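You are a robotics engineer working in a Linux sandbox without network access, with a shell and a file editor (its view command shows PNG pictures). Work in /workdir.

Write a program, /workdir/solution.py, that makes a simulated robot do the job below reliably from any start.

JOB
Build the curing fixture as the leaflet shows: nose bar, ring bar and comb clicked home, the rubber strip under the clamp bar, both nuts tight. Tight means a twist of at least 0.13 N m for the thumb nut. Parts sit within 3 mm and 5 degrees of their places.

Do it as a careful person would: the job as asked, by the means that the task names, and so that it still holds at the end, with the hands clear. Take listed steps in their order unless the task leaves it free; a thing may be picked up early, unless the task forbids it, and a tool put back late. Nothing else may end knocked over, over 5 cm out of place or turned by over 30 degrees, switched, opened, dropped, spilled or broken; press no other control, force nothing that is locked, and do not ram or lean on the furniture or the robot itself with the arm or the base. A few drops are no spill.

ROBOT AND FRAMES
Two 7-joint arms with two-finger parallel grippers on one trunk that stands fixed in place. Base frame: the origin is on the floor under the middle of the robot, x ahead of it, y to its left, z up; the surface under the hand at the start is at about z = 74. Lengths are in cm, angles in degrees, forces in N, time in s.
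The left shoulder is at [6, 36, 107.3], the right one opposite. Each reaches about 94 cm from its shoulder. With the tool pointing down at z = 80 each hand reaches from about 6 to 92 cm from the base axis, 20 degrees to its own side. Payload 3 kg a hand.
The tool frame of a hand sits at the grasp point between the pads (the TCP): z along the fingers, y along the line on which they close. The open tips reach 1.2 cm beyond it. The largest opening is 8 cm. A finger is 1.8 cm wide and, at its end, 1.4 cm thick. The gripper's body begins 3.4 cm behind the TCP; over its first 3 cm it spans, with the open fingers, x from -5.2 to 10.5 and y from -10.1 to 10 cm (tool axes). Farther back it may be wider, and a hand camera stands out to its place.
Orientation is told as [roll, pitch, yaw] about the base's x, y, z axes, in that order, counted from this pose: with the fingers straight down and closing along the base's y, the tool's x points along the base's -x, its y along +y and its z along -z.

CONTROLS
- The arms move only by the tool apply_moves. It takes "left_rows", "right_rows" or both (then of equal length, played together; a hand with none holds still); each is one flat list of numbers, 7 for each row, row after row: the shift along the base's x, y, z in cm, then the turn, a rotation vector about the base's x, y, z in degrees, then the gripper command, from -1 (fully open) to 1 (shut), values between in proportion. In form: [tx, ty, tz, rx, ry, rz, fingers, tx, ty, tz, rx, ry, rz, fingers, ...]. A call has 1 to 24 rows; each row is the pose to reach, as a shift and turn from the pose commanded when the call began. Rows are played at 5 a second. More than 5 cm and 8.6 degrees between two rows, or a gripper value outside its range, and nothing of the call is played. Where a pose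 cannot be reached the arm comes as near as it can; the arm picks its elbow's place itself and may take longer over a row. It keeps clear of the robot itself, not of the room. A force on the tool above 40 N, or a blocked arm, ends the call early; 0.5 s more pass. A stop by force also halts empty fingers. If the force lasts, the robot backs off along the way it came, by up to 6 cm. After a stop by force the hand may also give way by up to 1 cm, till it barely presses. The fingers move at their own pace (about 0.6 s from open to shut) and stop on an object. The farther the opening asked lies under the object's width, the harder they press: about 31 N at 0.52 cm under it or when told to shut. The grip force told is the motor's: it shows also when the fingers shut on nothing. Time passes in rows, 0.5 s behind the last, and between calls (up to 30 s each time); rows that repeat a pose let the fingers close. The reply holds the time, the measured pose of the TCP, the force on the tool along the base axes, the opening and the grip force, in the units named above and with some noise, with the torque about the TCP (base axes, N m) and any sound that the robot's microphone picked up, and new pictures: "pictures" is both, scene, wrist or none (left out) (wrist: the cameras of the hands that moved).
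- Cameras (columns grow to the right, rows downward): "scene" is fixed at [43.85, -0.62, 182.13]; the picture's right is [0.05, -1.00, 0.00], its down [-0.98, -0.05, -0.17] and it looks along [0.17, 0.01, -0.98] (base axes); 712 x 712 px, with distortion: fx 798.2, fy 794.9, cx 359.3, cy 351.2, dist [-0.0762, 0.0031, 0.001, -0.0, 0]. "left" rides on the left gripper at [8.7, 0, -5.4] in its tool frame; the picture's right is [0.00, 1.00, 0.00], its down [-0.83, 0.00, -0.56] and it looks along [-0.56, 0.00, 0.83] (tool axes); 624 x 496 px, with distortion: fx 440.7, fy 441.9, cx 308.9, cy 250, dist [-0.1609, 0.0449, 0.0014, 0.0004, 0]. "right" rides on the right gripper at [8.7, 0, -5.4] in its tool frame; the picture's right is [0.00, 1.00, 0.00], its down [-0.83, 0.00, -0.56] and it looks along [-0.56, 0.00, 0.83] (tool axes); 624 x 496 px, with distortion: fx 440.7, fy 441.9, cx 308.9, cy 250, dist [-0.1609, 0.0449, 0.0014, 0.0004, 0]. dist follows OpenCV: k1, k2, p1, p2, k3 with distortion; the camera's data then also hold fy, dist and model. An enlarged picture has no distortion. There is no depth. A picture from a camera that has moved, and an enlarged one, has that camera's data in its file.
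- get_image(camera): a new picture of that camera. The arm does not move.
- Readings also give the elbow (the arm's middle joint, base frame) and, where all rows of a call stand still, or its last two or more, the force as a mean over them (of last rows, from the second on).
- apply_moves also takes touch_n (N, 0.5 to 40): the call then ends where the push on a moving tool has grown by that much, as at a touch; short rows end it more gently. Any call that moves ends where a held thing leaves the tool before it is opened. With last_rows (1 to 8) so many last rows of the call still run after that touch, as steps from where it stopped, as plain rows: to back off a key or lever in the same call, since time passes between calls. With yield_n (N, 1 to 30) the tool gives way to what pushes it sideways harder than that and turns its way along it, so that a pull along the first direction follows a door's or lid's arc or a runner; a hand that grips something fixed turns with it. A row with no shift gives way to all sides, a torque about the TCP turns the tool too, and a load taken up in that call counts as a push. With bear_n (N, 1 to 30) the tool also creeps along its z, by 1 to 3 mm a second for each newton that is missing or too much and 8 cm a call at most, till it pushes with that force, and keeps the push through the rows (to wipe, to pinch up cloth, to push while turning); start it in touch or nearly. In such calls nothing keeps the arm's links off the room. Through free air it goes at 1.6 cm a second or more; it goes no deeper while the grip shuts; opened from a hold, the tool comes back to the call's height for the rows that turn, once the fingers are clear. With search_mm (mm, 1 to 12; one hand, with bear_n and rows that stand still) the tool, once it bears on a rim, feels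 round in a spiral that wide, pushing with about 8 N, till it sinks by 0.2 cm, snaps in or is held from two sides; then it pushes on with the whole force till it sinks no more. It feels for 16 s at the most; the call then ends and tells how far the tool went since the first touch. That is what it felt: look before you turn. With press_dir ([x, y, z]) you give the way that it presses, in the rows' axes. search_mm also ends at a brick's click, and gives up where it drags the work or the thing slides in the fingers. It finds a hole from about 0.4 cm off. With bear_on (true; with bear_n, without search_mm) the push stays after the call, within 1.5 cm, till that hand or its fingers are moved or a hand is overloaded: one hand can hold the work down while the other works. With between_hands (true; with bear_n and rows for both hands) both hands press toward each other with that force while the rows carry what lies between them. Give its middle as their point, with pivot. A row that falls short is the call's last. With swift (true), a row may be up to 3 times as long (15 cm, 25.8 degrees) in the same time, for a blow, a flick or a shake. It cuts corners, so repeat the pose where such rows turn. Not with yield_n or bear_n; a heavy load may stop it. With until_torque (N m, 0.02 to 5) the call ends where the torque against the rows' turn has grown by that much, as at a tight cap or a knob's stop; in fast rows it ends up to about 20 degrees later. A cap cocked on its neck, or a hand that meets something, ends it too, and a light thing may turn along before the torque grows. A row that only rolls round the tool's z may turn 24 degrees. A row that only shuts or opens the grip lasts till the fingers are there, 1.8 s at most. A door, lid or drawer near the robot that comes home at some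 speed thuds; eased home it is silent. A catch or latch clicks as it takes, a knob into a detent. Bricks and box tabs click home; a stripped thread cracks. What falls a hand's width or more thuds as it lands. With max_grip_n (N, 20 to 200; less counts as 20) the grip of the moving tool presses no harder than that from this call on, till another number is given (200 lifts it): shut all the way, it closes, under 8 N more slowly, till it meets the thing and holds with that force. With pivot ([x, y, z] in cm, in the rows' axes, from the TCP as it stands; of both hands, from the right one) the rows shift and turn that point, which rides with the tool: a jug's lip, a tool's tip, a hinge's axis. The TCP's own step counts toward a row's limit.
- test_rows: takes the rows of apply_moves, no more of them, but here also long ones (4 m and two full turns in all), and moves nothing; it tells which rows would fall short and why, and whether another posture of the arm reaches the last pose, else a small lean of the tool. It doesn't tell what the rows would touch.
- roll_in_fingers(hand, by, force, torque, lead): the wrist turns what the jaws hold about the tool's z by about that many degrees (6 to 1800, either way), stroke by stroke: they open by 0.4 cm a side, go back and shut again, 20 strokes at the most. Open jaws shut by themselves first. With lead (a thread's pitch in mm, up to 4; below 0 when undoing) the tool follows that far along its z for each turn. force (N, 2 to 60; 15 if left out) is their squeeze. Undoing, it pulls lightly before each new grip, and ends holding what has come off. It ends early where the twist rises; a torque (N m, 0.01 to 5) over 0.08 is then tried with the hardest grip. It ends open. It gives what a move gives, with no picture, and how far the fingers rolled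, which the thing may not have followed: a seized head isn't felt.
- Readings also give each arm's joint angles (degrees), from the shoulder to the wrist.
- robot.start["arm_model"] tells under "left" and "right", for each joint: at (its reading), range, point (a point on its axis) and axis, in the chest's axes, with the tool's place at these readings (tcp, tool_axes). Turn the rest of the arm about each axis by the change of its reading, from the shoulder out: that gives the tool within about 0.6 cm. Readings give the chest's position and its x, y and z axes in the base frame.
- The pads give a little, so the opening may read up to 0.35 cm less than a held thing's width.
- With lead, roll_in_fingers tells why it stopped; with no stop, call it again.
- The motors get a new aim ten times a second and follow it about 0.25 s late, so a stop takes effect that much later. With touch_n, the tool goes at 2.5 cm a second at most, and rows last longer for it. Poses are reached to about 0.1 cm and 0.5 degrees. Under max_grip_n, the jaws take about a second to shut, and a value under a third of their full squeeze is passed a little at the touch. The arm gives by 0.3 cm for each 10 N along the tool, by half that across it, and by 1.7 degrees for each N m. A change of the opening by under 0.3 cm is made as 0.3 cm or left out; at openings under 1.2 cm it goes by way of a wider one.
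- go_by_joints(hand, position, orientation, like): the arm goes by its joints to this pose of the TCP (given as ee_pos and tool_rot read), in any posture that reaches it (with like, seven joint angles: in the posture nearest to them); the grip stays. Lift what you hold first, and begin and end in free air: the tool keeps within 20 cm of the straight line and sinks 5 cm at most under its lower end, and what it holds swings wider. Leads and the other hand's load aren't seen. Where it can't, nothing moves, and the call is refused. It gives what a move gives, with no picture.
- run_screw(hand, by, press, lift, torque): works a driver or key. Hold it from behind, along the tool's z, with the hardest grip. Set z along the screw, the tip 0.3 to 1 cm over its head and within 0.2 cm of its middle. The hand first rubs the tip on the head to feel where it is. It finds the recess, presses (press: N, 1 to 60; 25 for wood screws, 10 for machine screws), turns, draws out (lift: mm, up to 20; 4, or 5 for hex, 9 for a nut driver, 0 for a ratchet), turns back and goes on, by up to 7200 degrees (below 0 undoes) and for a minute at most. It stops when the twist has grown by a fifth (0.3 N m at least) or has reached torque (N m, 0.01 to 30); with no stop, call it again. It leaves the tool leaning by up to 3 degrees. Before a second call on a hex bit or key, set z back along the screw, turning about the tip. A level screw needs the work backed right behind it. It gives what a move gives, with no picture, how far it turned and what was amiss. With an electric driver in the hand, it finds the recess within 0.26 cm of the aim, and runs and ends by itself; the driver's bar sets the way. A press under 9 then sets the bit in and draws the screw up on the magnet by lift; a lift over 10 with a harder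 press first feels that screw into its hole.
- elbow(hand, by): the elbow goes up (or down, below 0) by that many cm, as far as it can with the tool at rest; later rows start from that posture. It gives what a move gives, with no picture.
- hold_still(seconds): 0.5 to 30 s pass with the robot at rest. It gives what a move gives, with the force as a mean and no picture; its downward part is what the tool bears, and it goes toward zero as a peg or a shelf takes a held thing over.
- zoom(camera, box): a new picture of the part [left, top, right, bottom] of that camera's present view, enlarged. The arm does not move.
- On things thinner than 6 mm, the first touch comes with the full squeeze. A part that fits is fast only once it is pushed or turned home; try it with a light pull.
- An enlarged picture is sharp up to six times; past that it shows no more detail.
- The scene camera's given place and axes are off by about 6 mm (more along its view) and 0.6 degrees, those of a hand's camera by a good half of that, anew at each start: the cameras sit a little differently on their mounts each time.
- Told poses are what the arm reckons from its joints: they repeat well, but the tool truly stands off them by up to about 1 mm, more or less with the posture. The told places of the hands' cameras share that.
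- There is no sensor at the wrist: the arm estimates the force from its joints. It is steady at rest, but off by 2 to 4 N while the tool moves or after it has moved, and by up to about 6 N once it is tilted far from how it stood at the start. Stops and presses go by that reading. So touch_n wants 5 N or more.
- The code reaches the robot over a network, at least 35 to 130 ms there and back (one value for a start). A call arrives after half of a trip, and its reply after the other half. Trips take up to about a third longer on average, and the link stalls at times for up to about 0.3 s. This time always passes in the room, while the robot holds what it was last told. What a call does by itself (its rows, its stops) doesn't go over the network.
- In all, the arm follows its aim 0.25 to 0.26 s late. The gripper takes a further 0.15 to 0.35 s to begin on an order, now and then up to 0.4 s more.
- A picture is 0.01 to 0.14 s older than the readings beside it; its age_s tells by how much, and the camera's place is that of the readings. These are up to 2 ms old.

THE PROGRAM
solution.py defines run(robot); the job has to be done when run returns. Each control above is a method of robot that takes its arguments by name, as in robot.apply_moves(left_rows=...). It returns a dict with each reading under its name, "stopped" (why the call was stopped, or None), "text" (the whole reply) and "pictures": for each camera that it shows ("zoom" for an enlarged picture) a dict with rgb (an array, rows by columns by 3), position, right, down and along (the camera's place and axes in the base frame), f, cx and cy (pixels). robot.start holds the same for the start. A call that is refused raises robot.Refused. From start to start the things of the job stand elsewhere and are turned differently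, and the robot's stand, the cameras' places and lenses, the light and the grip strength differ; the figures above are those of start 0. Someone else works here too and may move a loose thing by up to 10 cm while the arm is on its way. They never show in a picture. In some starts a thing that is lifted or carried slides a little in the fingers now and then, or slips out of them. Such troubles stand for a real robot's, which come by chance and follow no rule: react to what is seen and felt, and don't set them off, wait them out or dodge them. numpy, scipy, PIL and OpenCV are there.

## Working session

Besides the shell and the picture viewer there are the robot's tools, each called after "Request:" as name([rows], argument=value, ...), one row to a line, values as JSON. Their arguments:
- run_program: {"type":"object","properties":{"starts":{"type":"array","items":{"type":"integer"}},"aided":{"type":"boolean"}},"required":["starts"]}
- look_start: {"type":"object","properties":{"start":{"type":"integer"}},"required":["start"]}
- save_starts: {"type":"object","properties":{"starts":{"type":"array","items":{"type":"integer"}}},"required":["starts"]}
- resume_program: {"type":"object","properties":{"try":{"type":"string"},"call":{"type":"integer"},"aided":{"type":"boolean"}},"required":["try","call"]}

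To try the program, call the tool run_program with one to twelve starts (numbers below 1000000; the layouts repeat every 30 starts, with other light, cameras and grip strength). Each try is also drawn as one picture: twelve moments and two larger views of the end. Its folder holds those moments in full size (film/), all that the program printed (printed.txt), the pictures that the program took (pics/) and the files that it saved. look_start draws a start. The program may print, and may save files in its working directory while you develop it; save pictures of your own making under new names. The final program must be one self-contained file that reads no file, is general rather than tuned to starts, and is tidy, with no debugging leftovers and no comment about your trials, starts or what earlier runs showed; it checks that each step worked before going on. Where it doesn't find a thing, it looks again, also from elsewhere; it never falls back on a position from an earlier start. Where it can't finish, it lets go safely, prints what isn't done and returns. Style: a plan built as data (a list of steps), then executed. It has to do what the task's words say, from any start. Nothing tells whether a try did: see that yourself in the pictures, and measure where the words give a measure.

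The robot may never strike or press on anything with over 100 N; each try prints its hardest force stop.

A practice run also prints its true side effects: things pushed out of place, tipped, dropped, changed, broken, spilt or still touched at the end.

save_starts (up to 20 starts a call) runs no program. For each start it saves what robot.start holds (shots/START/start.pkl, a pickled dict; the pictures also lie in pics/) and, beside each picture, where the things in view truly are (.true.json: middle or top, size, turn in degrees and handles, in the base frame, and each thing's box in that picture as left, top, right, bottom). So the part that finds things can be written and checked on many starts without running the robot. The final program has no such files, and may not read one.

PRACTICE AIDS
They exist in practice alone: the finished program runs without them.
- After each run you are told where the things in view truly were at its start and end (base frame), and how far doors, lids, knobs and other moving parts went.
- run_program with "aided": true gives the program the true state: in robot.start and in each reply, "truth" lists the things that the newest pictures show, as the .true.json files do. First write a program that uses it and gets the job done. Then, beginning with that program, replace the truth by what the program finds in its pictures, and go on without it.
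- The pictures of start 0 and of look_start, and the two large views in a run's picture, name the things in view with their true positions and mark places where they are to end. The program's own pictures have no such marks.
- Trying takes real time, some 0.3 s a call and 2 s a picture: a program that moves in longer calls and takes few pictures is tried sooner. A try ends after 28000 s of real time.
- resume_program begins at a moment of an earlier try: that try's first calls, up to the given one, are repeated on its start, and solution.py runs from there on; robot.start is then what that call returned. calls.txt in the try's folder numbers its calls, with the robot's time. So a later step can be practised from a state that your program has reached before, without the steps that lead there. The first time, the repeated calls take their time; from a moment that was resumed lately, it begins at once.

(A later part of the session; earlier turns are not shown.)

```bash
cd /workdir; cat src/a_geom.py src/b_shapes.py
```

```text
"""Builds the curing fixture of the leaflet with two arms and their hand cameras."""
import itertools
from dataclasses import dataclass, field, replace

import cv2
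import numpy as np
from scipy import ndimage
from scipy.optimize import least_squares
from scipy.spatial.transform import Rotation


class Trouble(Exception):
    """Something did not turn out as the step expected."""


# ---------------------------------------------------------------- poses (4 x 4, cm, degrees)


def shift(x=0.0, y=0.0, z=0.0):
    pose = np.eye(4)
    pose[:3, 3] = x, y, z
    return pose


def turn(x=0.0, y=0.0, z=0.0):
    """The pose that turns by this rotation vector."""
    pose = np.eye(4)
    pose[:3, :3] = cv2.Rodrigues(np.radians([x, y, z]).astype(float))[0]
    return pose


def nudge(six):
    """The pose made of a shift (first three numbers) and a rotation vector (last three)."""
    return shift(*six[:3]) @ turn(*six[3:])


def inverse(pose):
    back = np.eye(4)
    back[:3, :3] = pose[:3, :3].T
    back[:3, 3] = -pose[:3, :3].T @ pose[:3, 3]
    return back


def carry(pose, points):
    return np.asarray(points, float) @ pose[:3, :3].T + pose[:3, 3]


def rotation_vector(pose):
    return Rotation.from_matrix(pose[:3, :3]).as_rotvec(degrees=True)


def offset(a, b):
    """The six numbers that nudge pose a onto pose b."""
    step = inverse(a) @ b
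    return np.r_[step[:3, 3], rotation_vector(step)]


def difference(a, b):
    """Distance and angle between two poses."""
    six = offset(a, b)
    return np.linalg.norm(six[:3]), np.linalg.norm(six[3:])


def apart(a, b):
    """Distance between two poses, seen from above."""
    return np.linalg.norm((a - b)[:2, 3])


def heading(pose):
    """Direction of the pose's x axis, seen from above."""
    return np.degrees(np.arctan2(pose[1, 0], pose[0, 0]))


def at_height(pose, z):
    return shift(z=z - pose[2, 3]) @ pose


def level(pose, z):
    return shift(pose[0, 3], pose[1, 3], z) @ turn(z=heading(pose))


def unit(vectors):
    vectors = np.asarray(vectors, float)
    return vectors / np.maximum(np.linalg.norm(vectors, axis=-1, keepdims=True), 1e-9)


def wrap(angle, period=360.0):
    return (angle + period / 2) % period - period / 2


def corners(pose, half):
    return carry(pose, np.array(list(itertools.product((-1, 1), repeat=3))) * half)


def box_points(low, high, step):
    """Points all over the surface of a box."""
    axes = [np.linspace(a, b, 1 + int(np.ceil((b - a) / step))) for a, b in zip(low, high)]
    points = np.array(list(itertools.product(*axes)))
    return points[(np.isclose(points, low) | np.isclose(points, high)).any(1)]


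DOWN = turn(y=180)      # the tool with its fingers straight down and closing along y


# ---------------------------------------------------------------- the kit, as the leaflet draws it

BENCH = 74.0            # height of the bench top
PLATE_HEIGHT = 2.7      # of the plate's face over the bench
STUD_HEIGHT = 2.44      # over the plate's face, like the next two
PIN_HEIGHT = 0.73
POCKET_HEIGHT = 0.62
POCKET_WIDTH = 1.76
POCKET_Y = -1.4
THREAD_PITCH = 0.08
GREY = (0.18, 0.09, 0.35)   # a colour: log of red over green, of blue over green and of brightness, less the bench's


class Shape:
    """Edge points to look for in pictures, and boxes that hide what lies behind them."""

    def __init__(self):
        self.points, self.tangents = np.zeros((0, 3)), np.zeros((0, 3))
        self.radii = np.zeros(0)        # not 0 on a rod, whose edge lies this far to the side
        self.solids = []

    def add(self, points, tangents, radius=0.0):
        self.points = np.vstack([self.points, points])
        self.tangents = np.vstack([self.tangents, unit(np.broadcast_to(tangents, np.shape(points)))])
        self.radii = np.r_[self.radii, np.full(len(points), radius)]

    def line(self, a, b, radius=0.0, step=0.2):
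        a, b = np.array(a, float), np.array(b, float)
        count = max(1, round(np.linalg.norm(b - a) / step))
        self.add(a + np.outer((np.arange(count) + 0.5) / count, b - a), b - a, radius)

    def rectangle(self, half_x, low_y, high_y, z):
        for x in (-half_x, half_x):
            self.line((x, low_y, z), (x, high_y, z), step=0.12)
        for y in (low_y, high_y):
            self.line((-half_x, y, z), (half_x, y, z))

    def circle(self, x, y, z, radius, count):
        angle = np.linspace(0, 2 * np.pi, count, endpoint=False)
        c, s = np.cos(angle), np.sin(angle)
        self.add(np.c_[x + radius * c, y + radius * s, np.full(count, z)], np.c_[-s, c, np.zeros(count)])

    def rod(self, x, y, low, high, radius):
        for side in (-radius, radius):
            self.line((x, y, low), (x, y, high), side, step=0.12)

    def solid(self, low, high):
        self.solids.append((shift(*np.add(low, high) / 2), np.subtract(high, low) / 2))

    def cylinder(self, low, high, radius):
        half = np.array([0.96 * radius, 0.26 * radius, (high - low) / 2])
        self.solids += [(shift(z=(low + high) / 2) @ turn(z=angle), half) for angle in range(0, 180, 30)]

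    def placed_solids(self, pose, grow=0.0):
        return [(pose @ place, half + grow) for place, half in self.solids]

    def joined(self, other, pose):
        """A new shape: this one with the other one added at the pose."""
        shape = Shape()
        shape.points = np.vstack([self.points, carry(pose, other.points)])
        shape.tangents = np.vstack([self.tangents, other.tangents @ pose[:3, :3].T])
        shape.radii = np.r_[self.radii, other.radii]
        shape.solids = self.solids + other.placed_solids(pose)
        return shape


def plate_shape():
    """Origin in the middle of the face; x along the bars, y toward the nose bar's pins."""
    shape = Shape()
    for z in (0, -0.7):
        shape.line((-5.0, -6.19, z), (5.0, -6.19, z))
        shape.line((-4.4, 6.19, z), (4.4, 6.19, z))
        for s in (-1, 1):
            shape.line((5.49 * s, -5.7, z), (5.49 * s, -0.1, z))
            shape.line((5.49 * s, 0, z), (4.89 * s, 1.2, z))
            shape.line((4.89 * s, 1.3, z), (4.89 * s, 5.7, z))
    for s in (-1, 1):
        for x, y in ((4.0, 4.8), (2.7, 1.6)):
            shape.rod(s * x, y, 0.08, 0.5, 0.25)
            shape.circle(s * x, y, PIN_HEIGHT, 0.155, 10)
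            shape.solid((s * x - 0.12, y - 0.12, 0), (s * x + 0.12, y + 0.12, PIN_HEIGHT))
        shape.rod(4.2 * s, -4.7, 0.1, STUD_HEIGHT - 0.3, 0.255)
        shape.circle(4.2 * s, -4.7, STUD_HEIGHT, 0.15, 10)
        shape.solid((4.2 * s - 0.15, -4.85, 0), (4.2 * s + 0.15, -4.55, STUD_HEIGHT))
    front, back = POCKET_Y - POCKET_WIDTH / 2, POCKET_Y + POCKET_WIDTH / 2
    for z in (0, POCKET_HEIGHT):
        shape.rectangle(4.63, front, back, z)
    shape.solid((-5.49, -6.19, -0.7), (5.49, 0, 0))
    shape.solid((-4.89, -6.19, -0.7), (4.89, 6.19, 0))
    for s in (-1, 1):
        shape.solid((-4.63, POCKET_Y + 0.78 * s - 0.1, 0), (4.63, POCKET_Y + 0.78 * s + 0.1, POCKET_HEIGHT))
        shape.solid((4.53 * s - 0.1, front, 0), (4.53 * s + 0.1, back, POCKET_HEIGHT))
    return shape


def bar_shape(size, hole_x, hole_radius):
    half = np.array(size) / 2 - 0.01
    shape = Shape()
    for z in (-half[2], half[2]):
        shape.rectangle(half[0], -half[1], half[1], z)
        for s in (-1, 1):
            shape.circle(s * hole_x, 0, z, hole_radius, 20)
    for sx, sy in itertools.product((-1, 1), repeat=2):
        shape.line(half * (sx, sy, -1), half * (sx, sy, 1), step=0.15)
    shape.solid(-half, half)
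    return shape


def comb_shape():
    """Teeth along +z."""
    shape = Shape()
    for s in (-1, 1):
        shape.line((-4.2, 0.52 * s, -0.87), (4.2, 0.52 * s, -0.87))
        for x, z in ((4.27, -0.87), (4.3, 0.4)):
            shape.line((x * s, -0.45, z), (x * s, 0.45, z), step=0.12)
        for x in (-4.3, 4.3):
            shape.line((x, 0.54 * s, -0.8), (x, 0.54 * s, 0.4), step=0.12)
    for x in np.arange(-8, 9) * 0.526:
        for s in (-1, 1):
            shape.line((x + 0.085 * s, -0.45, 0.88), (x + 0.085 * s, 0.45, 0.88), step=0.45)
            for y in (-0.54, 0.54):
                shape.line((x + 0.1 * s, y, 0.45), (x + 0.1 * s, y, 0.8))
    shape.solid((-4.3, -0.54, -0.87), (4.3, 0.54, 0.87))
    return shape


def nut_shape():
    """A knurled head on a collar, with the thread along z."""
    shape = Shape()
    for z, radius, count in ((0.7, 0.277, 24), (0.7, 0.92, 48), (-0.3, 0.92, 48), (-0.7, 0.54, 32), (-0.7, 0.33, 24)):
        shape.circle(0, 0, z, radius, count)
    for low, high, radius in ((-0.3, 0.7, 0.92), (-0.7, -0.3, 0.54)):
        shape.rod(0, 0, low + 0.08, high - 0.08, radius + 0.015)
        shape.cylinder(low, high, radius)
    return shape


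@dataclass(eq=False)
class Kind:
    """A kind of part: origin in its middle, x along it, z up when it is built in."""
    name: str
    size: tuple
    shape: Shape
    colour: tuple
    rolls: tuple            # the turns about x in which it can lie and look different
    grip_height: float      # of the finger tips over its foot
    striped: bool = False   # on its upper face
    count: int = 1


def bar(name, size, hole_x, colour, grip_height=0.25, striped=False):
    return Kind(name, size, bar_shape(size, hole_x, 0.29), colour, (0, 90), grip_height, striped)


NOSE_BAR = bar("nose bar", (9.3, 2.0, 0.9), 4.0, GREY, striped=True)
RING_BAR = bar("ring bar", (8.04, 1.22, 0.9), 2.7, (0.33, -0.61, 0.0), 0.5, striped=True)
STRIP = bar("rubber strip", (10.4, 1.62, 0.8), 4.2, (0.68, -0.31, 0.0))
CLAMP_BAR = bar("clamp bar", (10.4, 1.6, 0.8), 4.2, (-0.17, 0.54, -0.16))
COMB = Kind("comb", (8.6, 1.1, 1.8), comb_shape(), GREY, (0, 90, -90, 180), 0.85)
NUT = Kind("thumb nut", (1.88, 1.88, 1.4), nut_shape(), GREY, (0, 90, 180), 0.55, count=2)
PLATE = Kind("plate", (11.0, 12.4, 2 * PLATE_HEIGHT), plate_shape(), (0.38, 0.14, -0.3), (0,), PLATE_HEIGHT + 0.15)
KINDS = (PLATE, NOSE_BAR, RING_BAR, COMB, STRIP, CLAMP_BAR, NUT)


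@dataclass(eq=False)
class Thing:
    """A part somewhere; it lies rolled about the x axis of its pose."""
    kind: Kind
    pose: np.ndarray
    roll: int = 0
    score: float = 0.0      # how well a picture bore it out
    mounted: list = field(default_factory=list)     # of the plate: the seats that have their parts
    sure: bool = True       # False where it may have moved since it was seen
    fallen: bool = False    # may lie askew, on or against other things
    in_view: tuple = ()     # of a load: its pose in the camera's frame, and how the camera saw it at that pose

    @property
    def size(self):
        return np.abs(turn(x=self.roll)[:3, :3]) @ self.kind.size

    @property
    def round(self):
        return self.kind is NUT and self.roll % 180 == 0

    @property
    def on_rim(self):
        return self.kind is NUT and not self.round

    @property
    def width(self):
        """Where the fingers take it; they take the plate by the comb's pocket."""
        across = level(self.pose, 0)[:3, 1] @ self.pose[:3, :3]
        return {PLATE: POCKET_WIDTH, NUT: NUT.size[0]}.get(self.kind, np.abs(across) @ self.size)

    @property
    def resting_height(self):
        return BENCH + self.size[2] / 2

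    @property
    def shape(self):
        shape = Shape().joined(self.kind.shape, turn(x=self.roll))
        for seat in self.mounted:
            shape = shape.joined(seat.kind.shape, seat.pose(seat.foot))
        return shape

    def pieces(self):
        """The boxes that it takes up, each (colour, pose, half size)."""
        if self.kind is not PLATE:
            return [(self.kind.colour, self.pose, self.size / 2)]
        pieces = []
        for pose, half in PLATE.shape.placed_solids(self.pose):
            if half[:2].max() < 0.2:    # a pin or stud, of which the shape has only the core
                half = np.r_[0.26, 0.26, half[2]]
            pieces.append((PLATE.colour if half[1] > 2 else GREY, pose, half))
        for seat in self.mounted:
            pieces.append((seat.kind.colour, self.pose @ seat.pose(seat.foot), np.divide(seat.kind.size, 2)))
        return pieces


def postures(kind, pose):
    """The things of this kind that rest on the bench in some way at about this pose."""
    for roll in kind.rolls:
        thing = Thing(kind, pose, roll)
        for yaw in range(0, 360, 90 if kind is PLATE else 45 if thing.on_rim else 360):
            yield Thing(kind, level(pose, thing.resting_height) @ turn(z=yaw), roll)


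def fallen(kind, pose, score):
    """The thing whose shape has this pose."""
    if kind is NUT:
        x, y, z = pose[:3, 2]
        pose = shift(*pose[:3, 3]) @ turn(z=np.degrees(np.arctan2(x, -y))) @ turn(x=np.degrees(np.arccos(z)))
    roll = max((0, 90, 180, -90), key=lambda roll: (pose @ turn(x=-roll))[2, 2])
    return Thing(kind, pose @ turn(x=-roll), roll, score, fallen=True)


@dataclass(frozen=True)
class Seat:
    """A part's place on the plate."""
    kind: Kind
    x: float
    y: float
    foot: float     # height of the part's foot over the plate's face when it is home
    laid: float     # the same when it has only been laid on
    mouth: float    # height of the pins, studs or pocket that take it
    drop: float = 0.0   # it is let go this much higher, where the fingers have room to open

    def pose(self, foot):
        return shift(self.x, self.y, foot + self.kind.size[2] / 2)


NOSE_SEAT = Seat(NOSE_BAR, 0, 4.8, 0.07, 0.2, PIN_HEIGHT)
RING_SEAT = Seat(RING_BAR, 0, 1.6, 0.07, 0.2, PIN_HEIGHT, drop=0.33)
COMB_SEAT = Seat(COMB, 0, POCKET_Y, 0.07, 0.2, POCKET_HEIGHT)
STRIP_SEAT = Seat(STRIP, 0, -4.7, 0.0, 0.0, STUD_HEIGHT)
CLAMP_SEAT = Seat(CLAMP_BAR, 0, -4.7, 0.8, 0.8, STUD_HEIGHT)
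NUT_SEATS = [Seat(NUT, x, -4.7, 1.66, 2.12, STUD_HEIGHT) for x in (-4.2, 4.2)]
CLICK_SEATS = [NOSE_SEAT, RING_SEAT, COMB_SEAT]
```

```bash
cd /workdir; cat src/c_vision.py src/d_bench.py
```

```text
# ---------------------------------------------------------------- pictures and edge fitting


class View:
    """A picture with its camera; `mount` corrects the told place of the camera."""

    def __init__(self, picture, mount, fingers=()):
        self.fingers = list(fingers)    # solids that stand in the view
        self.rgb = np.asarray(picture["rgb"])
        self.told = shift(*picture["position"])
        axes = np.array([picture["right"], picture["down"], picture["along"]], float).T
        self.told[:3, :3] = Rotation.from_matrix(axes).as_matrix()
        self.pose = self.told @ mount
        self.focal = np.array([picture["f"], picture.get("fy", picture["f"])], float)
        self.centre = np.array([picture["cx"], picture["cy"]], float)
        self.dist = np.array(picture.get("dist", np.zeros(5)), float)
        self.size = np.array(self.rgb.shape[1::-1])
        self._smooth = {}

    def pixels(self, local):
        """Pixels of points given in the camera's frame."""
        depth = np.maximum(local[..., 2], 1e-3)
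        x, y = local[..., 0] / depth, local[..., 1] / depth
        if self.dist.any():
            k1, k2, p1, p2, k3 = self.dist
            r2 = np.minimum(x * x + y * y, 1.5)
            gain = 1 + r2 * (k1 + r2 * (k2 + r2 * k3))
            x, y = (x * gain + 2 * p1 * x * y + p2 * (r2 + 2 * x * x),
                    y * gain + p1 * (r2 + 2 * y * y) + 2 * p2 * x * y)
        return np.stack([x, y], -1) * self.focal + self.centre

    def project(self, points):
        return self.pixels(carry(inverse(self.pose), points))

    def inside(self, pixels, margin=0):
        return np.all((pixels >= margin) & (pixels <= self.size - 1 - margin), axis=-1)

    def smooth(self, blur):
        """Log brightness and two colour ratios: a shadow changes little but the first."""
        blur = round(max(blur, 0.8) * 4) / 4
        if blur not in self._smooth:
            r, g, b = np.moveaxis(np.log(cv2.GaussianBlur(self.rgb.astype(np.float32), (0, 0), blur) + 30), -1, 0)
            self._smooth[blur] = np.dstack([(r + g + b) / 3, 2.5 * (r - g), 1.2 * (b - (r + g) / 2)])
        return self._smooth[blur]

    def colours(self):
        """Log of red over green, of blue over green and of brightness."""
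        r, g, b = np.moveaxis(np.log(cv2.GaussianBlur(self.rgb.astype(np.float32), (0, 0), 1.2) + 12), -1, 0)
        return np.dstack([r - g, b - g, (r + g + b) / 3])

    def depths(self, solids):
        """For each pixel of an enlarged picture, the depth at which it meets the first of the solids."""
        pixels = np.indices(self.size).T.reshape(-1, 2)
        ways = np.c_[(pixels - self.centre) / self.focal, np.ones(len(pixels))] @ self.pose[:3, :3].T
        return np.minimum(first_hits(self.pose[:3, 3], ways, solids), 1000).reshape(self.size[::-1]).astype(np.float32)


def sample(image, pixels):
    flat = pixels.reshape(-1, 2).astype(np.float32)
    count = len(flat)
    flat = np.vstack([flat, np.zeros((-count % 1024, 2), np.float32)]).reshape(-1, 1024, 2)
    values = cv2.remap(image, flat, None, cv2.INTER_LINEAR, borderMode=cv2.BORDER_REPLICATE)
    return values.reshape(-1, *image.shape[2:])[:count].reshape(*pixels.shape[:-1], *image.shape[2:])


def first_hits(starts, ways, solids):
    """After how many lengths each way from its start meets the first of the solids, each (pose, half size)."""
    starts, ways = np.atleast_2d(starts, ways)
    hits = np.full(max(len(starts), len(ways)) if len(ways) else 0, np.inf)
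    for pose, half in solids:
        start, way = carry(inverse(pose), starts).T, pose[:3, :3].T @ ways.T
        way[np.abs(way) < 1e-9] = 1e-9
        a, b = (-half[:, None] - start) / way, (half[:, None] - start) / way
        near, far = np.minimum(a, b).max(0), np.maximum(a, b).min(0)
        hits = np.where((near < far) & (far > 0), np.minimum(hits, near), hits)
    return hits


def hidden(eye, points, solids):
    return first_hits(eye, points - eye, solids) < 1


def visible_edges(view, shape, pose, blockers=()):
    """Edge points that the view should show, with their tangents, in the shape's frame."""
    eye = carry(inverse(pose), view.pose[:3, 3])
    points = shape.points + shape.radii[:, None] * unit(np.cross(shape.tangents, eye - shape.points))
    keep = view.inside(view.project(carry(pose, points)), 4) & (carry(inverse(view.pose) @ pose, points)[:, 2] > 1)
    keep &= np.abs(np.sum(unit(points - eye) * shape.tangents, 1)) < 0.96
    keep &= ~hidden(eye, points, shape.placed_solids(np.eye(4), -0.03))
    keep &= ~hidden(view.pose[:3, 3], carry(pose, points), view.fingers + list(blockers))
    return points[keep], shape.tangents[keep]


def edge_normals(view, local, local_tangents):
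    pixels = view.pixels(local)
    along = unit(view.pixels(local + 0.01 * local_tangents) - pixels)
    return pixels, np.stack([-along[..., 1], along[..., 0]], -1)


@dataclass
class Matches:
    """Edge points of a shape and the picture's edges that were found beside them."""
    view: View
    points: np.ndarray
    normals: np.ndarray
    targets: np.ndarray
    found: np.ndarray
    scale: np.ndarray       # pixels a cm

    def misses(self, pose, camera=None):
        """How far, in cm, each point lies from its edge."""
        local = carry(inverse(self.view.pose if camera is None else camera) @ pose, self.points)
        return (np.sum(self.view.pixels(local) * self.normals, 1) - self.targets) / self.scale


def match_edges(view, shape, pose, reach, blockers=()):
    """Looks across each visible edge point, up to `reach` cm, for the picture's edge."""
    points, tangents = visible_edges(view, shape, pose, blockers)
    if not len(points):
        return None
    to_camera = inverse(view.pose) @ pose
    local = carry(to_camera, points)
    pixels, normals = edge_normals(view, local, tangents @ to_camera[:3, :3].T)
    scale = view.focal[0] / local[:, 2]
    blur = max(1.0, 0.015 * np.median(scale))
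    span = np.maximum(reach * scale, 2.0)
    steps = np.arange(-np.ceil(span.max()) - 2, np.ceil(span.max()) + 3)
    along = normals[:, ::-1] * [1, -1]
    lines = pixels[:, None] + steps[:, None] * normals[:, None]
    profile = sum(sample(view.smooth(blur), lines + k * blur * along[:, None]) for k in (-2, -1, 0, 1, 2)) / 5
    slope = np.linalg.norm(profile[:, 2:] - profile[:, :-2], axis=2) * blur
    left, mid, right = slope[:, :-2], slope[:, 1:-1], slope[:, 2:]
    offset = steps[2:-2] + 0.5 * (left - right) / np.minimum(left - 2 * mid + right, -1e-9)
    peak = (mid >= left) & (mid > right) & (mid > 0.045) & (np.abs(steps[2:-2]) <= span[:, None])
    worth = np.where(peak, np.sqrt(mid) * np.exp(-np.minimum((offset / span[:, None]) ** 2, 9)), 0)
    best = worth.argmax(1)
    rows = np.arange(len(points))
    found = worth[rows, best] > 0
    targets = np.sum(pixels * normals, 1) + np.where(found, offset[rows, best], 0)
    return Matches(view, points, normals, targets, found, scale)


def adjust(match, misses, spread, start=None, reaches=(0.25, 0.15, 0.08, 0.05)):
    """Robust least squares over parameters whose prior spread is given (0 keeps one fixed).

    match(x, reach) gives a list of Matches; misses(x, matches) their misses in cm.
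    """
    spread = np.asarray(spread, float)
    free = np.flatnonzero(spread)
    x = np.zeros(len(spread)) if start is None else np.array(start, float)
    for reach in reaches:
        matches = match(x, reach)
        found = np.concatenate([m.found for m in matches] + [np.zeros(0, bool)])
        if found.sum() < 8:
            break
        for _ in range(4):
            miss = misses(x, matches)
            slopes = np.stack([(misses(x + 1e-3 * np.eye(len(x))[i], matches) - miss) / 1e-3 for i in free], 1)
            weight = found / (1 + (miss / (0.3 * reach)) ** 2) ** 2 / 0.04 ** 2
            normal = slopes.T @ (slopes * weight[:, None]) + np.diag(spread[free] ** -2.0)
            x[free] -= np.linalg.solve(normal, slopes.T @ (weight * miss) + x[free] / spread[free] ** 2)
    return x


def fit_pose(views, shape, pose, spread, blockers=(), reaches=(0.25, 0.15, 0.08, 0.05)):
    """Moves the shape, about its own axes, onto the edges in the views."""
    def match(x, reach):
        return [m for v in views if (m := match_edges(v, shape, pose @ nudge(x), reach, blockers))]

    def misses(x, matches):
        moved = pose @ nudge(x)
        return np.concatenate([m.misses(moved) for m in matches])

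    return pose @ nudge(adjust(match, misses, spread, reaches=reaches))


def support(views, shape, pose, blockers=(), within=0.045):
    """The share of the visible edge points that lie on an edge of the pictures."""
    hits = [m.found & (np.abs(m.misses(pose)) < np.maximum(within, 1.4 / m.scale))
            for v in views if (m := match_edges(v, shape, pose, within, blockers))]
    hits = np.concatenate(hits + [np.zeros(0, bool)])
    return hits.sum() / max(len(hits), 20)


def contrasts(view, shape, pose, nudges, grain, blockers=()):
    """For each nudged pose, how much contrast its edges meet within about `grain` cm."""
    points, tangents = visible_edges(view, shape, pose, blockers)
    if len(points) < 8:
        return np.zeros(len(nudges))
    every = max(1, len(points) // 160)
    points, tangents = points[::every], tangents[::every]
    to_camera = inverse(view.pose) @ pose
    blur = max(1.0, 0.6 * grain * view.focal[0] / np.median(carry(to_camera, points)[:, 2]))
    image = view.smooth(blur)
    scores = []
    for batch in np.array_split(nudges, 1 + len(nudges) // 1000):
        axes = to_camera[:3, :3] @ Rotation.from_rotvec(batch[:, 3:], degrees=True).as_matrix()
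        local = points @ axes.transpose(0, 2, 1) + carry(to_camera, batch[:, :3])[:, None]
        pixels, normals = edge_normals(view, local, tangents @ axes.transpose(0, 2, 1))
        step = np.linalg.norm(sample(image, pixels + blur * normals) - sample(image, pixels - blur * normals), axis=2)
        scores.append(np.mean(step / (step + 0.2) * view.inside(pixels), 1))
    return np.concatenate(scores)


def search_pose(views, shape, pose, nudges, grain, blockers=()):
    """Of the nudged poses, the one whose edges meet the most contrast."""
    scores = sum(contrasts(view, shape, pose, nudges, grain, blockers) for view in views)
    return pose @ nudge(nudges[scores.argmax()]) if scores.any() else pose


def grid(x=(0, 1), y=(0, 1), z=(0, 1), roll=(0, 1), pitch=(0, 1), yaw=(0, 1)):
    """All nudges within each (range, step)."""
    axes = [np.arange(-round(span / step), round(span / step) + 1) * step for span, step in (x, y, z, roll, pitch, yaw)]
    return np.array(list(itertools.product(*axes)), float)


# ---------------------------------------------------------------- the bench, as a map

CELL = 0.2
MAP_CORNER = np.array([22.0, -66.0])
MAP_SIZE = (420, 660)
GROUND = np.dstack([MAP_CORNER + CELL * np.moveaxis(np.indices(MAP_SIZE), 0, -1), np.full(MAP_SIZE, BENCH + 0.4)])
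LEAFLET_SLOPE, LEAFLET_HEIGHT = 2.75, 28.0  # it is a tent that leans away from the robot
CLUTTER_HEIGHT = 6.5                        # taken for all other things that are no part of the job
HANDICAPS = {(COMB, 180): 0.15, (NUT, 0): 0.15, (NUT, 90): 0.15, (NUT, 180): 0.05}  # their few edges fit much else


def cells(points):
    """Row and column of the map under each point."""
    index = np.rint((np.asarray(points)[..., :2] - MAP_CORNER) / CELL).astype(int)
    return tuple(np.moveaxis(np.clip(index, 0, np.subtract(MAP_SIZE, 1)), -1, 0))


def distance_to(mask):
    return CELL * cv2.distanceTransform((~mask).astype(np.uint8), cv2.DIST_L2, cv2.DIST_MASK_PRECISE)


def grown(mask, radius):
    return distance_to(mask) <= radius + CELL / 4


def thicker_than(mask, width):
    return grown(~grown(~mask, width / 2), width / 2)


def widened(heights, margin):
    size = 2 * round(margin / CELL) + 1
    return cv2.dilate(heights.astype(np.float32), cv2.getStructuringElement(cv2.MORPH_ELLIPSE, (size, size)))


def footprint(pose, half):
    mask = np.zeros(MAP_SIZE, np.uint8)
    outline = cv2.convexHull(np.int32(np.c_[cells(corners(pose, half))[::-1]]))
    return cv2.fillConvexPoly(mask, outline, 1).astype(bool)


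def stacked(heights, things, margin=0.45):
    """The heights with these things on them, each with a margin round it."""
    heights = heights.copy()
    for thing in things:
        for _, pose, half in thing.pieces():
            mask = footprint(pose, half + [margin, margin, 0])
            heights[mask] = np.maximum(heights[mask], corners(pose, half)[:, 2].max())
    return heights


def patches(mask):
    labels, count = ndimage.label(mask)
    return (labels == k for k in range(1, count + 1))


def shows_stripes(view, size, pose):
    """Whether the brightness ripples along the middle of a bar's upper face."""
    along = np.arange(-2.0, 2.0, 0.02)
    points = carry(pose, np.c_[along, 0 * along, 0 * along + size[2] / 2])
    brightness = sample(view.smooth(1), view.project(points))[:, 0]
    return np.median(np.abs(brightness - ndimage.uniform_filter1d(brightness, 25))) > 0.02


def fit_plate(view, plate, span):
    """The plate's pose in a view whose camera may be a centimetre off its told place."""
    shape, pose = plate.shape, plate.pose
    pose = search_pose([view], shape, pose, grid(x=(span, 0.3), y=(span, 0.3), z=(1.2, 0.6), yaw=(6, 3)), 0.3)
    pose = search_pose([view], shape, pose, grid(x=(0.6, 0.12), y=(0.6, 0.12), z=(0.75, 0.25), yaw=(2, 1)), 0.12)
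    return fit_pose([view], shape, pose, [1, 1, 1, 0.5, 0.5, 3])


def fit_resting(view, thing, span, blockers=()):
    """Where a thing that rests on the bench lies, within `span` of its pose, and how well the view bears that out."""
    shape, swing = thing.shape, 0 if thing.round else 8 if thing.on_rim else 2

    def starts():
        nudges = grid(x=(span, 0.15), y=(span, 0.15), yaw=(3 * swing, swing or 1))
        rough = search_pose([view], shape, thing.pose, nudges, 0.12, blockers)
        yield rough
        if thing.kind is PLATE:
            yield fit_plate(view, thing, span)
        elif thing.kind is not NUT:     # teeth and stripes let a fit catch beside the true place
            yield from (rough @ shift(along) for along in (0.25, -0.25, 0.5, -0.5))

    score, pose = -1.0, None
    for start in starts():
        fit = fit_pose([view], shape, start, [1, 1, 0.3, 0.2, 0.2, 1.5 * swing], blockers)
        score, pose = max((score, pose), (support([view], shape, fit, blockers), fit), key=lambda pair: pair[0])
        if score > (0.75 if thing.kind is PLATE else 0.92):
            break
    score -= HANDICAPS.get((thing.kind, thing.roll), 0)
    if thing.kind is COMB and shows_stripes(view, thing.size, pose) != (thing.roll == 0):
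        score -= 0.3
    sight = (pose - view.pose)[:3, 3]
    rested = shift(*sight * (thing.resting_height - pose[2, 3]) / sight[2]) @ pose
    return level(rested, thing.resting_height), score


def fit_mount(views, seen, plate):
    """The plate's pose and the camera's correction that make all views agree; `seen` is the plate in each."""
    shape = plate.shape

    def placed(x):
        return plate.pose @ shift(x[0], x[1]) @ turn(z=x[2])

    def disagreement(x):
        return np.concatenate([offset(placed(x), view.told @ nudge(x[3:]) @ pose) * [1, 1, 0.5, 0.1, 0.1, 0.3]
                               for view, pose in zip(views, seen)] + [0.03 * x[3:]])

    def match(x, reach):
        for view in views:
            view.pose = view.told @ nudge(x[3:])
        return [m for view in views if (m := match_edges(view, shape, placed(x), reach))]

    def misses(x, matches):
        return np.concatenate([m.misses(placed(x), m.view.told @ nudge(x[3:])) for m in matches])

    rough = least_squares(disagreement, np.zeros(9))
    if np.abs(rough.fun).max() > 0.4:
        raise Trouble("the views of the plate do not agree")
    x = adjust(match, misses, [5, 5, 5, 0.6, 0.6, 0.6, 0.4, 0.4, 0.4], rough.x, (0.15, 0.08, 0.05))
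    return placed(x), nudge(x[3:])


def guesses(view, points, tint, kinds, mounted):
    """The things whose size and tint, counted from grey, would make this patch of the map."""
    middle, sides, angle = cv2.minAreaRect(points.astype(np.float32))
    angle += 90 * (sides[1] > sides[0])
    eye = view.pose[:3, 3]
    for thing in (thing for kind in kinds for thing in postures(kind, turn(z=angle))):
        scale = (eye[2] - thing.resting_height) / (eye[2] - GROUND[0, 0, 2])
        excess = np.sort(sides) * scale - np.sort(thing.size[:2])
        own = np.subtract(thing.kind.colour, GREY)[:2]
        strength = np.clip(tint @ own / max(own @ own, 1e-6), 0.1, 1.6)
        off_colour = 0 if thing.kind is PLATE else np.linalg.norm(tint - strength * own)
        if excess.min() > -0.8 and excess.max() < 1.0 + 0.6 * thing.size[2] and off_colour < 0.22:
            pose = shift(*eye[:2] + (middle - eye[:2]) * scale) @ thing.pose
            yield replace(thing, pose=pose, score=-off_colour / 2, mounted=mounted if thing.kind is PLATE else [])


def identify(view, candidates):
    """The candidate that an enlarged view bears out best, if any is."""
    for thing in candidates:
        thing.pose, score = fit_resting(view, thing, 1.2 if thing.kind is PLATE else 0.75)
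        thing.score += score
    return max((thing for thing in candidates if thing.score > 0.5), key=lambda thing: thing.score, default=None)


def colour_votes(view, kind, known, points, ground):
    """For each point, from -1 to 1: whether the view shows the kind's colour there; 0 where known things are in the way.

    `ground` is points of the bare bench, whose colour the others are counted from.
    """
    colours, pixels = view.colours(), view.project(ground)
    colours -= np.median(sample(colours, pixels[view.inside(pixels)]), 0)
    distances = {colour: np.linalg.norm((colours - colour) * (1, 1, 0.2), axis=2)
                 for colour in {(0, 0, 0), *(each.colour for each in KINDS)}}
    own = distances.pop(kind.colour)
    votes = np.clip((np.min(list(distances.values()), 0) - own) / 0.06, -1, 1).astype(np.float32)
    pieces = [piece for thing in known for piece in thing.pieces()]
    depths = view.depths([(pose, half) for _, pose, half in pieces] + [(pose, half + 0.4) for pose, half in view.fingers])
    alike = view.depths([(pose, half + 0.1) for colour, pose, half in pieces if colour == kind.colour])
    votes[(votes > 0) & (alike < depths)] = 0
    local = carry(inverse(view.pose), points)
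    pixels = view.pixels(local)
    return sample(votes, pixels) * (view.inside(pixels) & (local[..., 2] < sample(depths, pixels) + 0.1))


def fit_votes(kind, votes, corner, heights):
    """The pose in which a part, lying on what is under it, best fills the cubes that were voted for, and how well."""
    half = np.divide(kind.size, 2) - 0.05
    points = box_points(-half, half, 0.4 if kind is NUT else 0.6)
    if kind is NUT:
        points[:, :2] *= half[0] / np.maximum(np.linalg.norm(points[:, :2], axis=1, keepdims=True), half[0])

    def scores(trials):
        axes = Rotation.from_euler("xyz", trials[:, 3:], degrees=True).as_matrix()
        placed = points @ axes.transpose(0, 2, 1) + trials[:, None, :3]
        index = np.clip(np.rint((placed - corner) / CELL).astype(int), 0, np.subtract(votes.shape, 1))
        hover = np.min(placed[..., 2] - heights[cells(placed)], 1)
        return votes[tuple(np.moveaxis(index, -1, 0))].mean(1) - 0.25 * np.maximum(0, hover - 0.1)

    random = np.random.default_rng(0)
    seeds = np.argsort(ndimage.uniform_filter(votes, 4), axis=None)[-3000:]
    middles = corner + CELL * np.c_[np.unravel_index(random.choice(seeds, 15000), votes.shape)]
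    tilt = 0 if kind is NUT else 1
    trials = np.c_[middles, random.uniform(-90, 90, 15000), random.normal(0, 15 * tilt, 15000), random.uniform(0, 180, 15000)]
    for spread in np.geomspace(1, 0.08, 14):
        best = trials[np.argsort(scores(trials))[-60:]]
        steps = random.normal(0, spread * np.array([0.5, 0.5, 0.3, 25, 5 * tilt, 6 if tilt else 25]), (3000, 6))
        trials = np.vstack([best, np.repeat(best, 50, 0) + steps])
    x, y, z, roll, pitch, yaw = best[-1]
    return shift(x, y, z) @ turn(z=yaw) @ turn(y=pitch) @ turn(x=roll), scores(best[-1:])[0]


def fit_fallen(views, kind, rough, blockers):
    """The pose near a rough one, rolled any way, whose edges the views bear out best, and how well they do."""
    if kind is NUT:
        turns = [turn(z=yaw) @ turn(x=tilt) for tilt in range(0, 181, 30) for yaw in range(0, 360, 30 if tilt % 180 else 360)]
        nudges = grid(x=(0.9, 0.3), y=(0.9, 0.3), z=(0.9, 0.3))
    else:
        turns = [turn(x=roll) for roll in np.arange(0, 360 if kind is COMB else 180, 22.5)]
        nudges = grid(x=(0.4, 0.2), y=(0.6, 0.15), z=(0.6, 0.15))
    starts = [search_pose(views, kind.shape, rough @ each, nudges, 0.15, blockers) for each in turns]
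    fits = [fit_pose(views, kind.shape, start, [0.3, 0.3, 0.3, 12, *[12 if kind is NUT else 3] * 2], blockers) for start in starts]
    return max(((fit, support(views, kind.shape, fit, blockers)) for fit in fits), key=lambda pair: pair[1])


class Bench:
    """Where the top was seen bare, and which things of the job lie on it."""

    def __init__(self):
        self.seen = np.zeros(MAP_SIZE, bool)
        self.bare = np.zeros(MAP_SIZE, bool)
        self.own_tint = {}      # of the top, by camera
        self.plate = None
        self.mounted = []       # the seats that have their parts
        self.parts = []         # the loose ones

    def study(self, view, camera, enlarge):
        """Takes in a wide view; enlarge(points) gives a closer picture of what is not known yet."""
        pixels = view.project(GROUND)
        seen = view.inside(pixels, 3)
        seen[seen] = ~hidden(view.pose[:3, 3], GROUND[seen], [(pose, half + 0.8) for pose, half in view.fingers])
        tint = sample(view.colours(), pixels)[..., :2]
        if camera not in self.own_tint:
            self.own_tint[camera] = np.median(tint[seen & (np.abs(GROUND[..., 0] - 54) < 18)], 0)
        tint -= self.own_tint[camera]
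        covered = ndimage.binary_fill_holes(seen & (np.linalg.norm(tint, axis=2) > 0.09))
        self.seen |= seen
        self.bare |= seen & ~covered
        gone = seen & ~grown(covered, 0.8)
        self.parts = [part for part in self.parts if not gone[cells(part.pose[:3, 3])]]

        large = thicker_than(covered, 4.4)
        small = thicker_than(covered & ~grown(large, 0.2), 0.6)
        rim = grown(~seen, 0.4)
        for mask, kinds in ((large, KINDS[:1]), (small, KINDS[1:])):
            for patch in patches(mask):
                if patch.sum() < 30 or (patch & rim).any() or (mask is small and self.plate_hides(view, GROUND[patch])):
                    continue
                colour = np.median(tint[patch], 0) - GREY[:2]
                candidates = list(guesses(view, GROUND[patch][:, :2], colour, kinds, self.mounted))
                if candidates and not any(map(self.knows, candidates)):
                    thing = identify(enlarge(corners(candidates[0].pose, candidates[0].size / 2 + 2)), candidates)
                    if thing:
                        self.note(thing)

    def plate_hides(self, view, points):
        """Whether what the view shows at these points is a piece of the plate or of what is built onto it."""
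        pieces = self.plate.pieces() if self.plate and self.plate.sure else []
        return hidden(view.pose[:3, 3], points, [(pose, half + 0.3) for _, pose, half in pieces]).mean() > 0.5

    def trace(self, views, kind, x, y):
        """Takes in enlarged views from several sides, to find a part that lies on or against other things."""
        corner = np.array([x - 13, y - 13, BENCH - 2 * CELL])
        cubes = corner + CELL * np.moveaxis(np.indices((131, 131, 45)), 0, -1)
        known = [thing for thing in self.things() if thing.sure]
        ground = cubes[:, :, 2][self.bare[cells(cubes[:, :, 2])]]
        foreign = thicker_than(~self.bare, 4.0)
        votes = np.zeros(cubes.shape[:3])
        for view in views:
            eye, vote = view.pose[:3, 3], colour_votes(view, kind, known, cubes, ground)
            behind = eye + (cubes - eye) * (eye[2] - BENCH) / (eye[2] - cubes[..., 2:])
            votes += np.where(grown(foreign, 1.0)[cells(behind)], np.minimum(vote, 0), vote) / len(views)
        votes[foreign[cells(cubes[:, :, 2])]] = -1
        votes[[0, -1]] = votes[:, [0, -1]] = votes[..., [0, 1, -1]] = -1
        rough, share = fit_votes(kind, votes, corner, stacked(np.full(MAP_SIZE, BENCH), known, 0))
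        exact, score = fit_fallen(views, kind, rough, [(pose, half) for thing in known for _, pose, half in thing.pieces()])
        if share > 0.05 and score > 0.65:
            self.note(fallen(kind, exact, score))
        elif share > 0.2:
            self.note(fallen(kind, rough, share))

    def knows(self, thing):
        return any(known.kind is thing.kind and known.sure and apart(known.pose, thing.pose) < 1.2
                   and (thing.kind is NUT or abs(wrap(heading(known.pose) - heading(thing.pose), 180)) < 8)
                   for known in self.things())

    def note(self, thing):
        if thing.kind is PLATE:
            self.plate = thing
        else:
            self.parts = [part for part in self.parts if apart(part.pose, thing.pose) > 1.5] + [thing]
            for surplus in sorted(self.of_kind(thing.kind), key=lambda part: part.sure)[:-thing.kind.count]:
                self.parts.remove(surplus)
        if thing.sure and not thing.fallen:
            self.bare |= footprint(thing.pose, thing.size / 2 + (2.5 if thing.kind is PLATE else 1.2))

    def remove(self, thing):
        if thing is self.plate:
            self.plate = None
        else:
            self.parts.remove(thing)

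    def things(self):
        return self.parts + ([self.plate] if self.plate else [])

    def others(self, thing):
        return [each for each in self.things() if each is not thing]

    def of_kind(self, kind):
        return [thing for thing in self.things() if thing.kind is kind]

    def fallen_parts(self):
        return [part for part in self.parts if part.fallen and part.sure]

    def right_end(self):
        """The least y at which the top was seen bare; a wall may stand there."""
        return GROUND[0, self.bare.sum(0) > 60, 1].min()

    def surroundings(self):
        """How high all that is no part of the job stands over each cell, with a margin round it."""
        past_edge = np.maximum.accumulate(self.bare, axis=0) | (GROUND[..., 0] > 48)
        other = thicker_than(self.seen & ~self.bare, 1.0) & past_edge & (GROUND[..., 0] > 40)
        large = thicker_than(other, 7.5) & (GROUND[..., 0] > 68)
        large = ndimage.binary_propagation(large, mask=other & grown(large, 6.0))
        depth = CELL * np.cumsum(np.maximum.accumulate(large, axis=0), axis=0)
        height = np.where(depth > 0, np.minimum(LEAFLET_SLOPE * depth, LEAFLET_HEIGHT), CLUTTER_HEIGHT * other)
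        return BENCH + widened(height, 1.4)

    def heights(self):
        return stacked(self.surroundings(), self.things())

    def unsafe(self):
        """The cells that are not known to be bench top."""
        return thicker_than(~self.bare, 1.0)

    def room(self, things):
        """How far each cell lies from these things and all else but bare bench, and how far from what is tall."""
        heights = stacked(self.surroundings(), things)
        return distance_to(self.unsafe() | (heights > BENCH + 0.1)), distance_to(heights > BENCH + CLUTTER_HEIGHT + 0.5)
```

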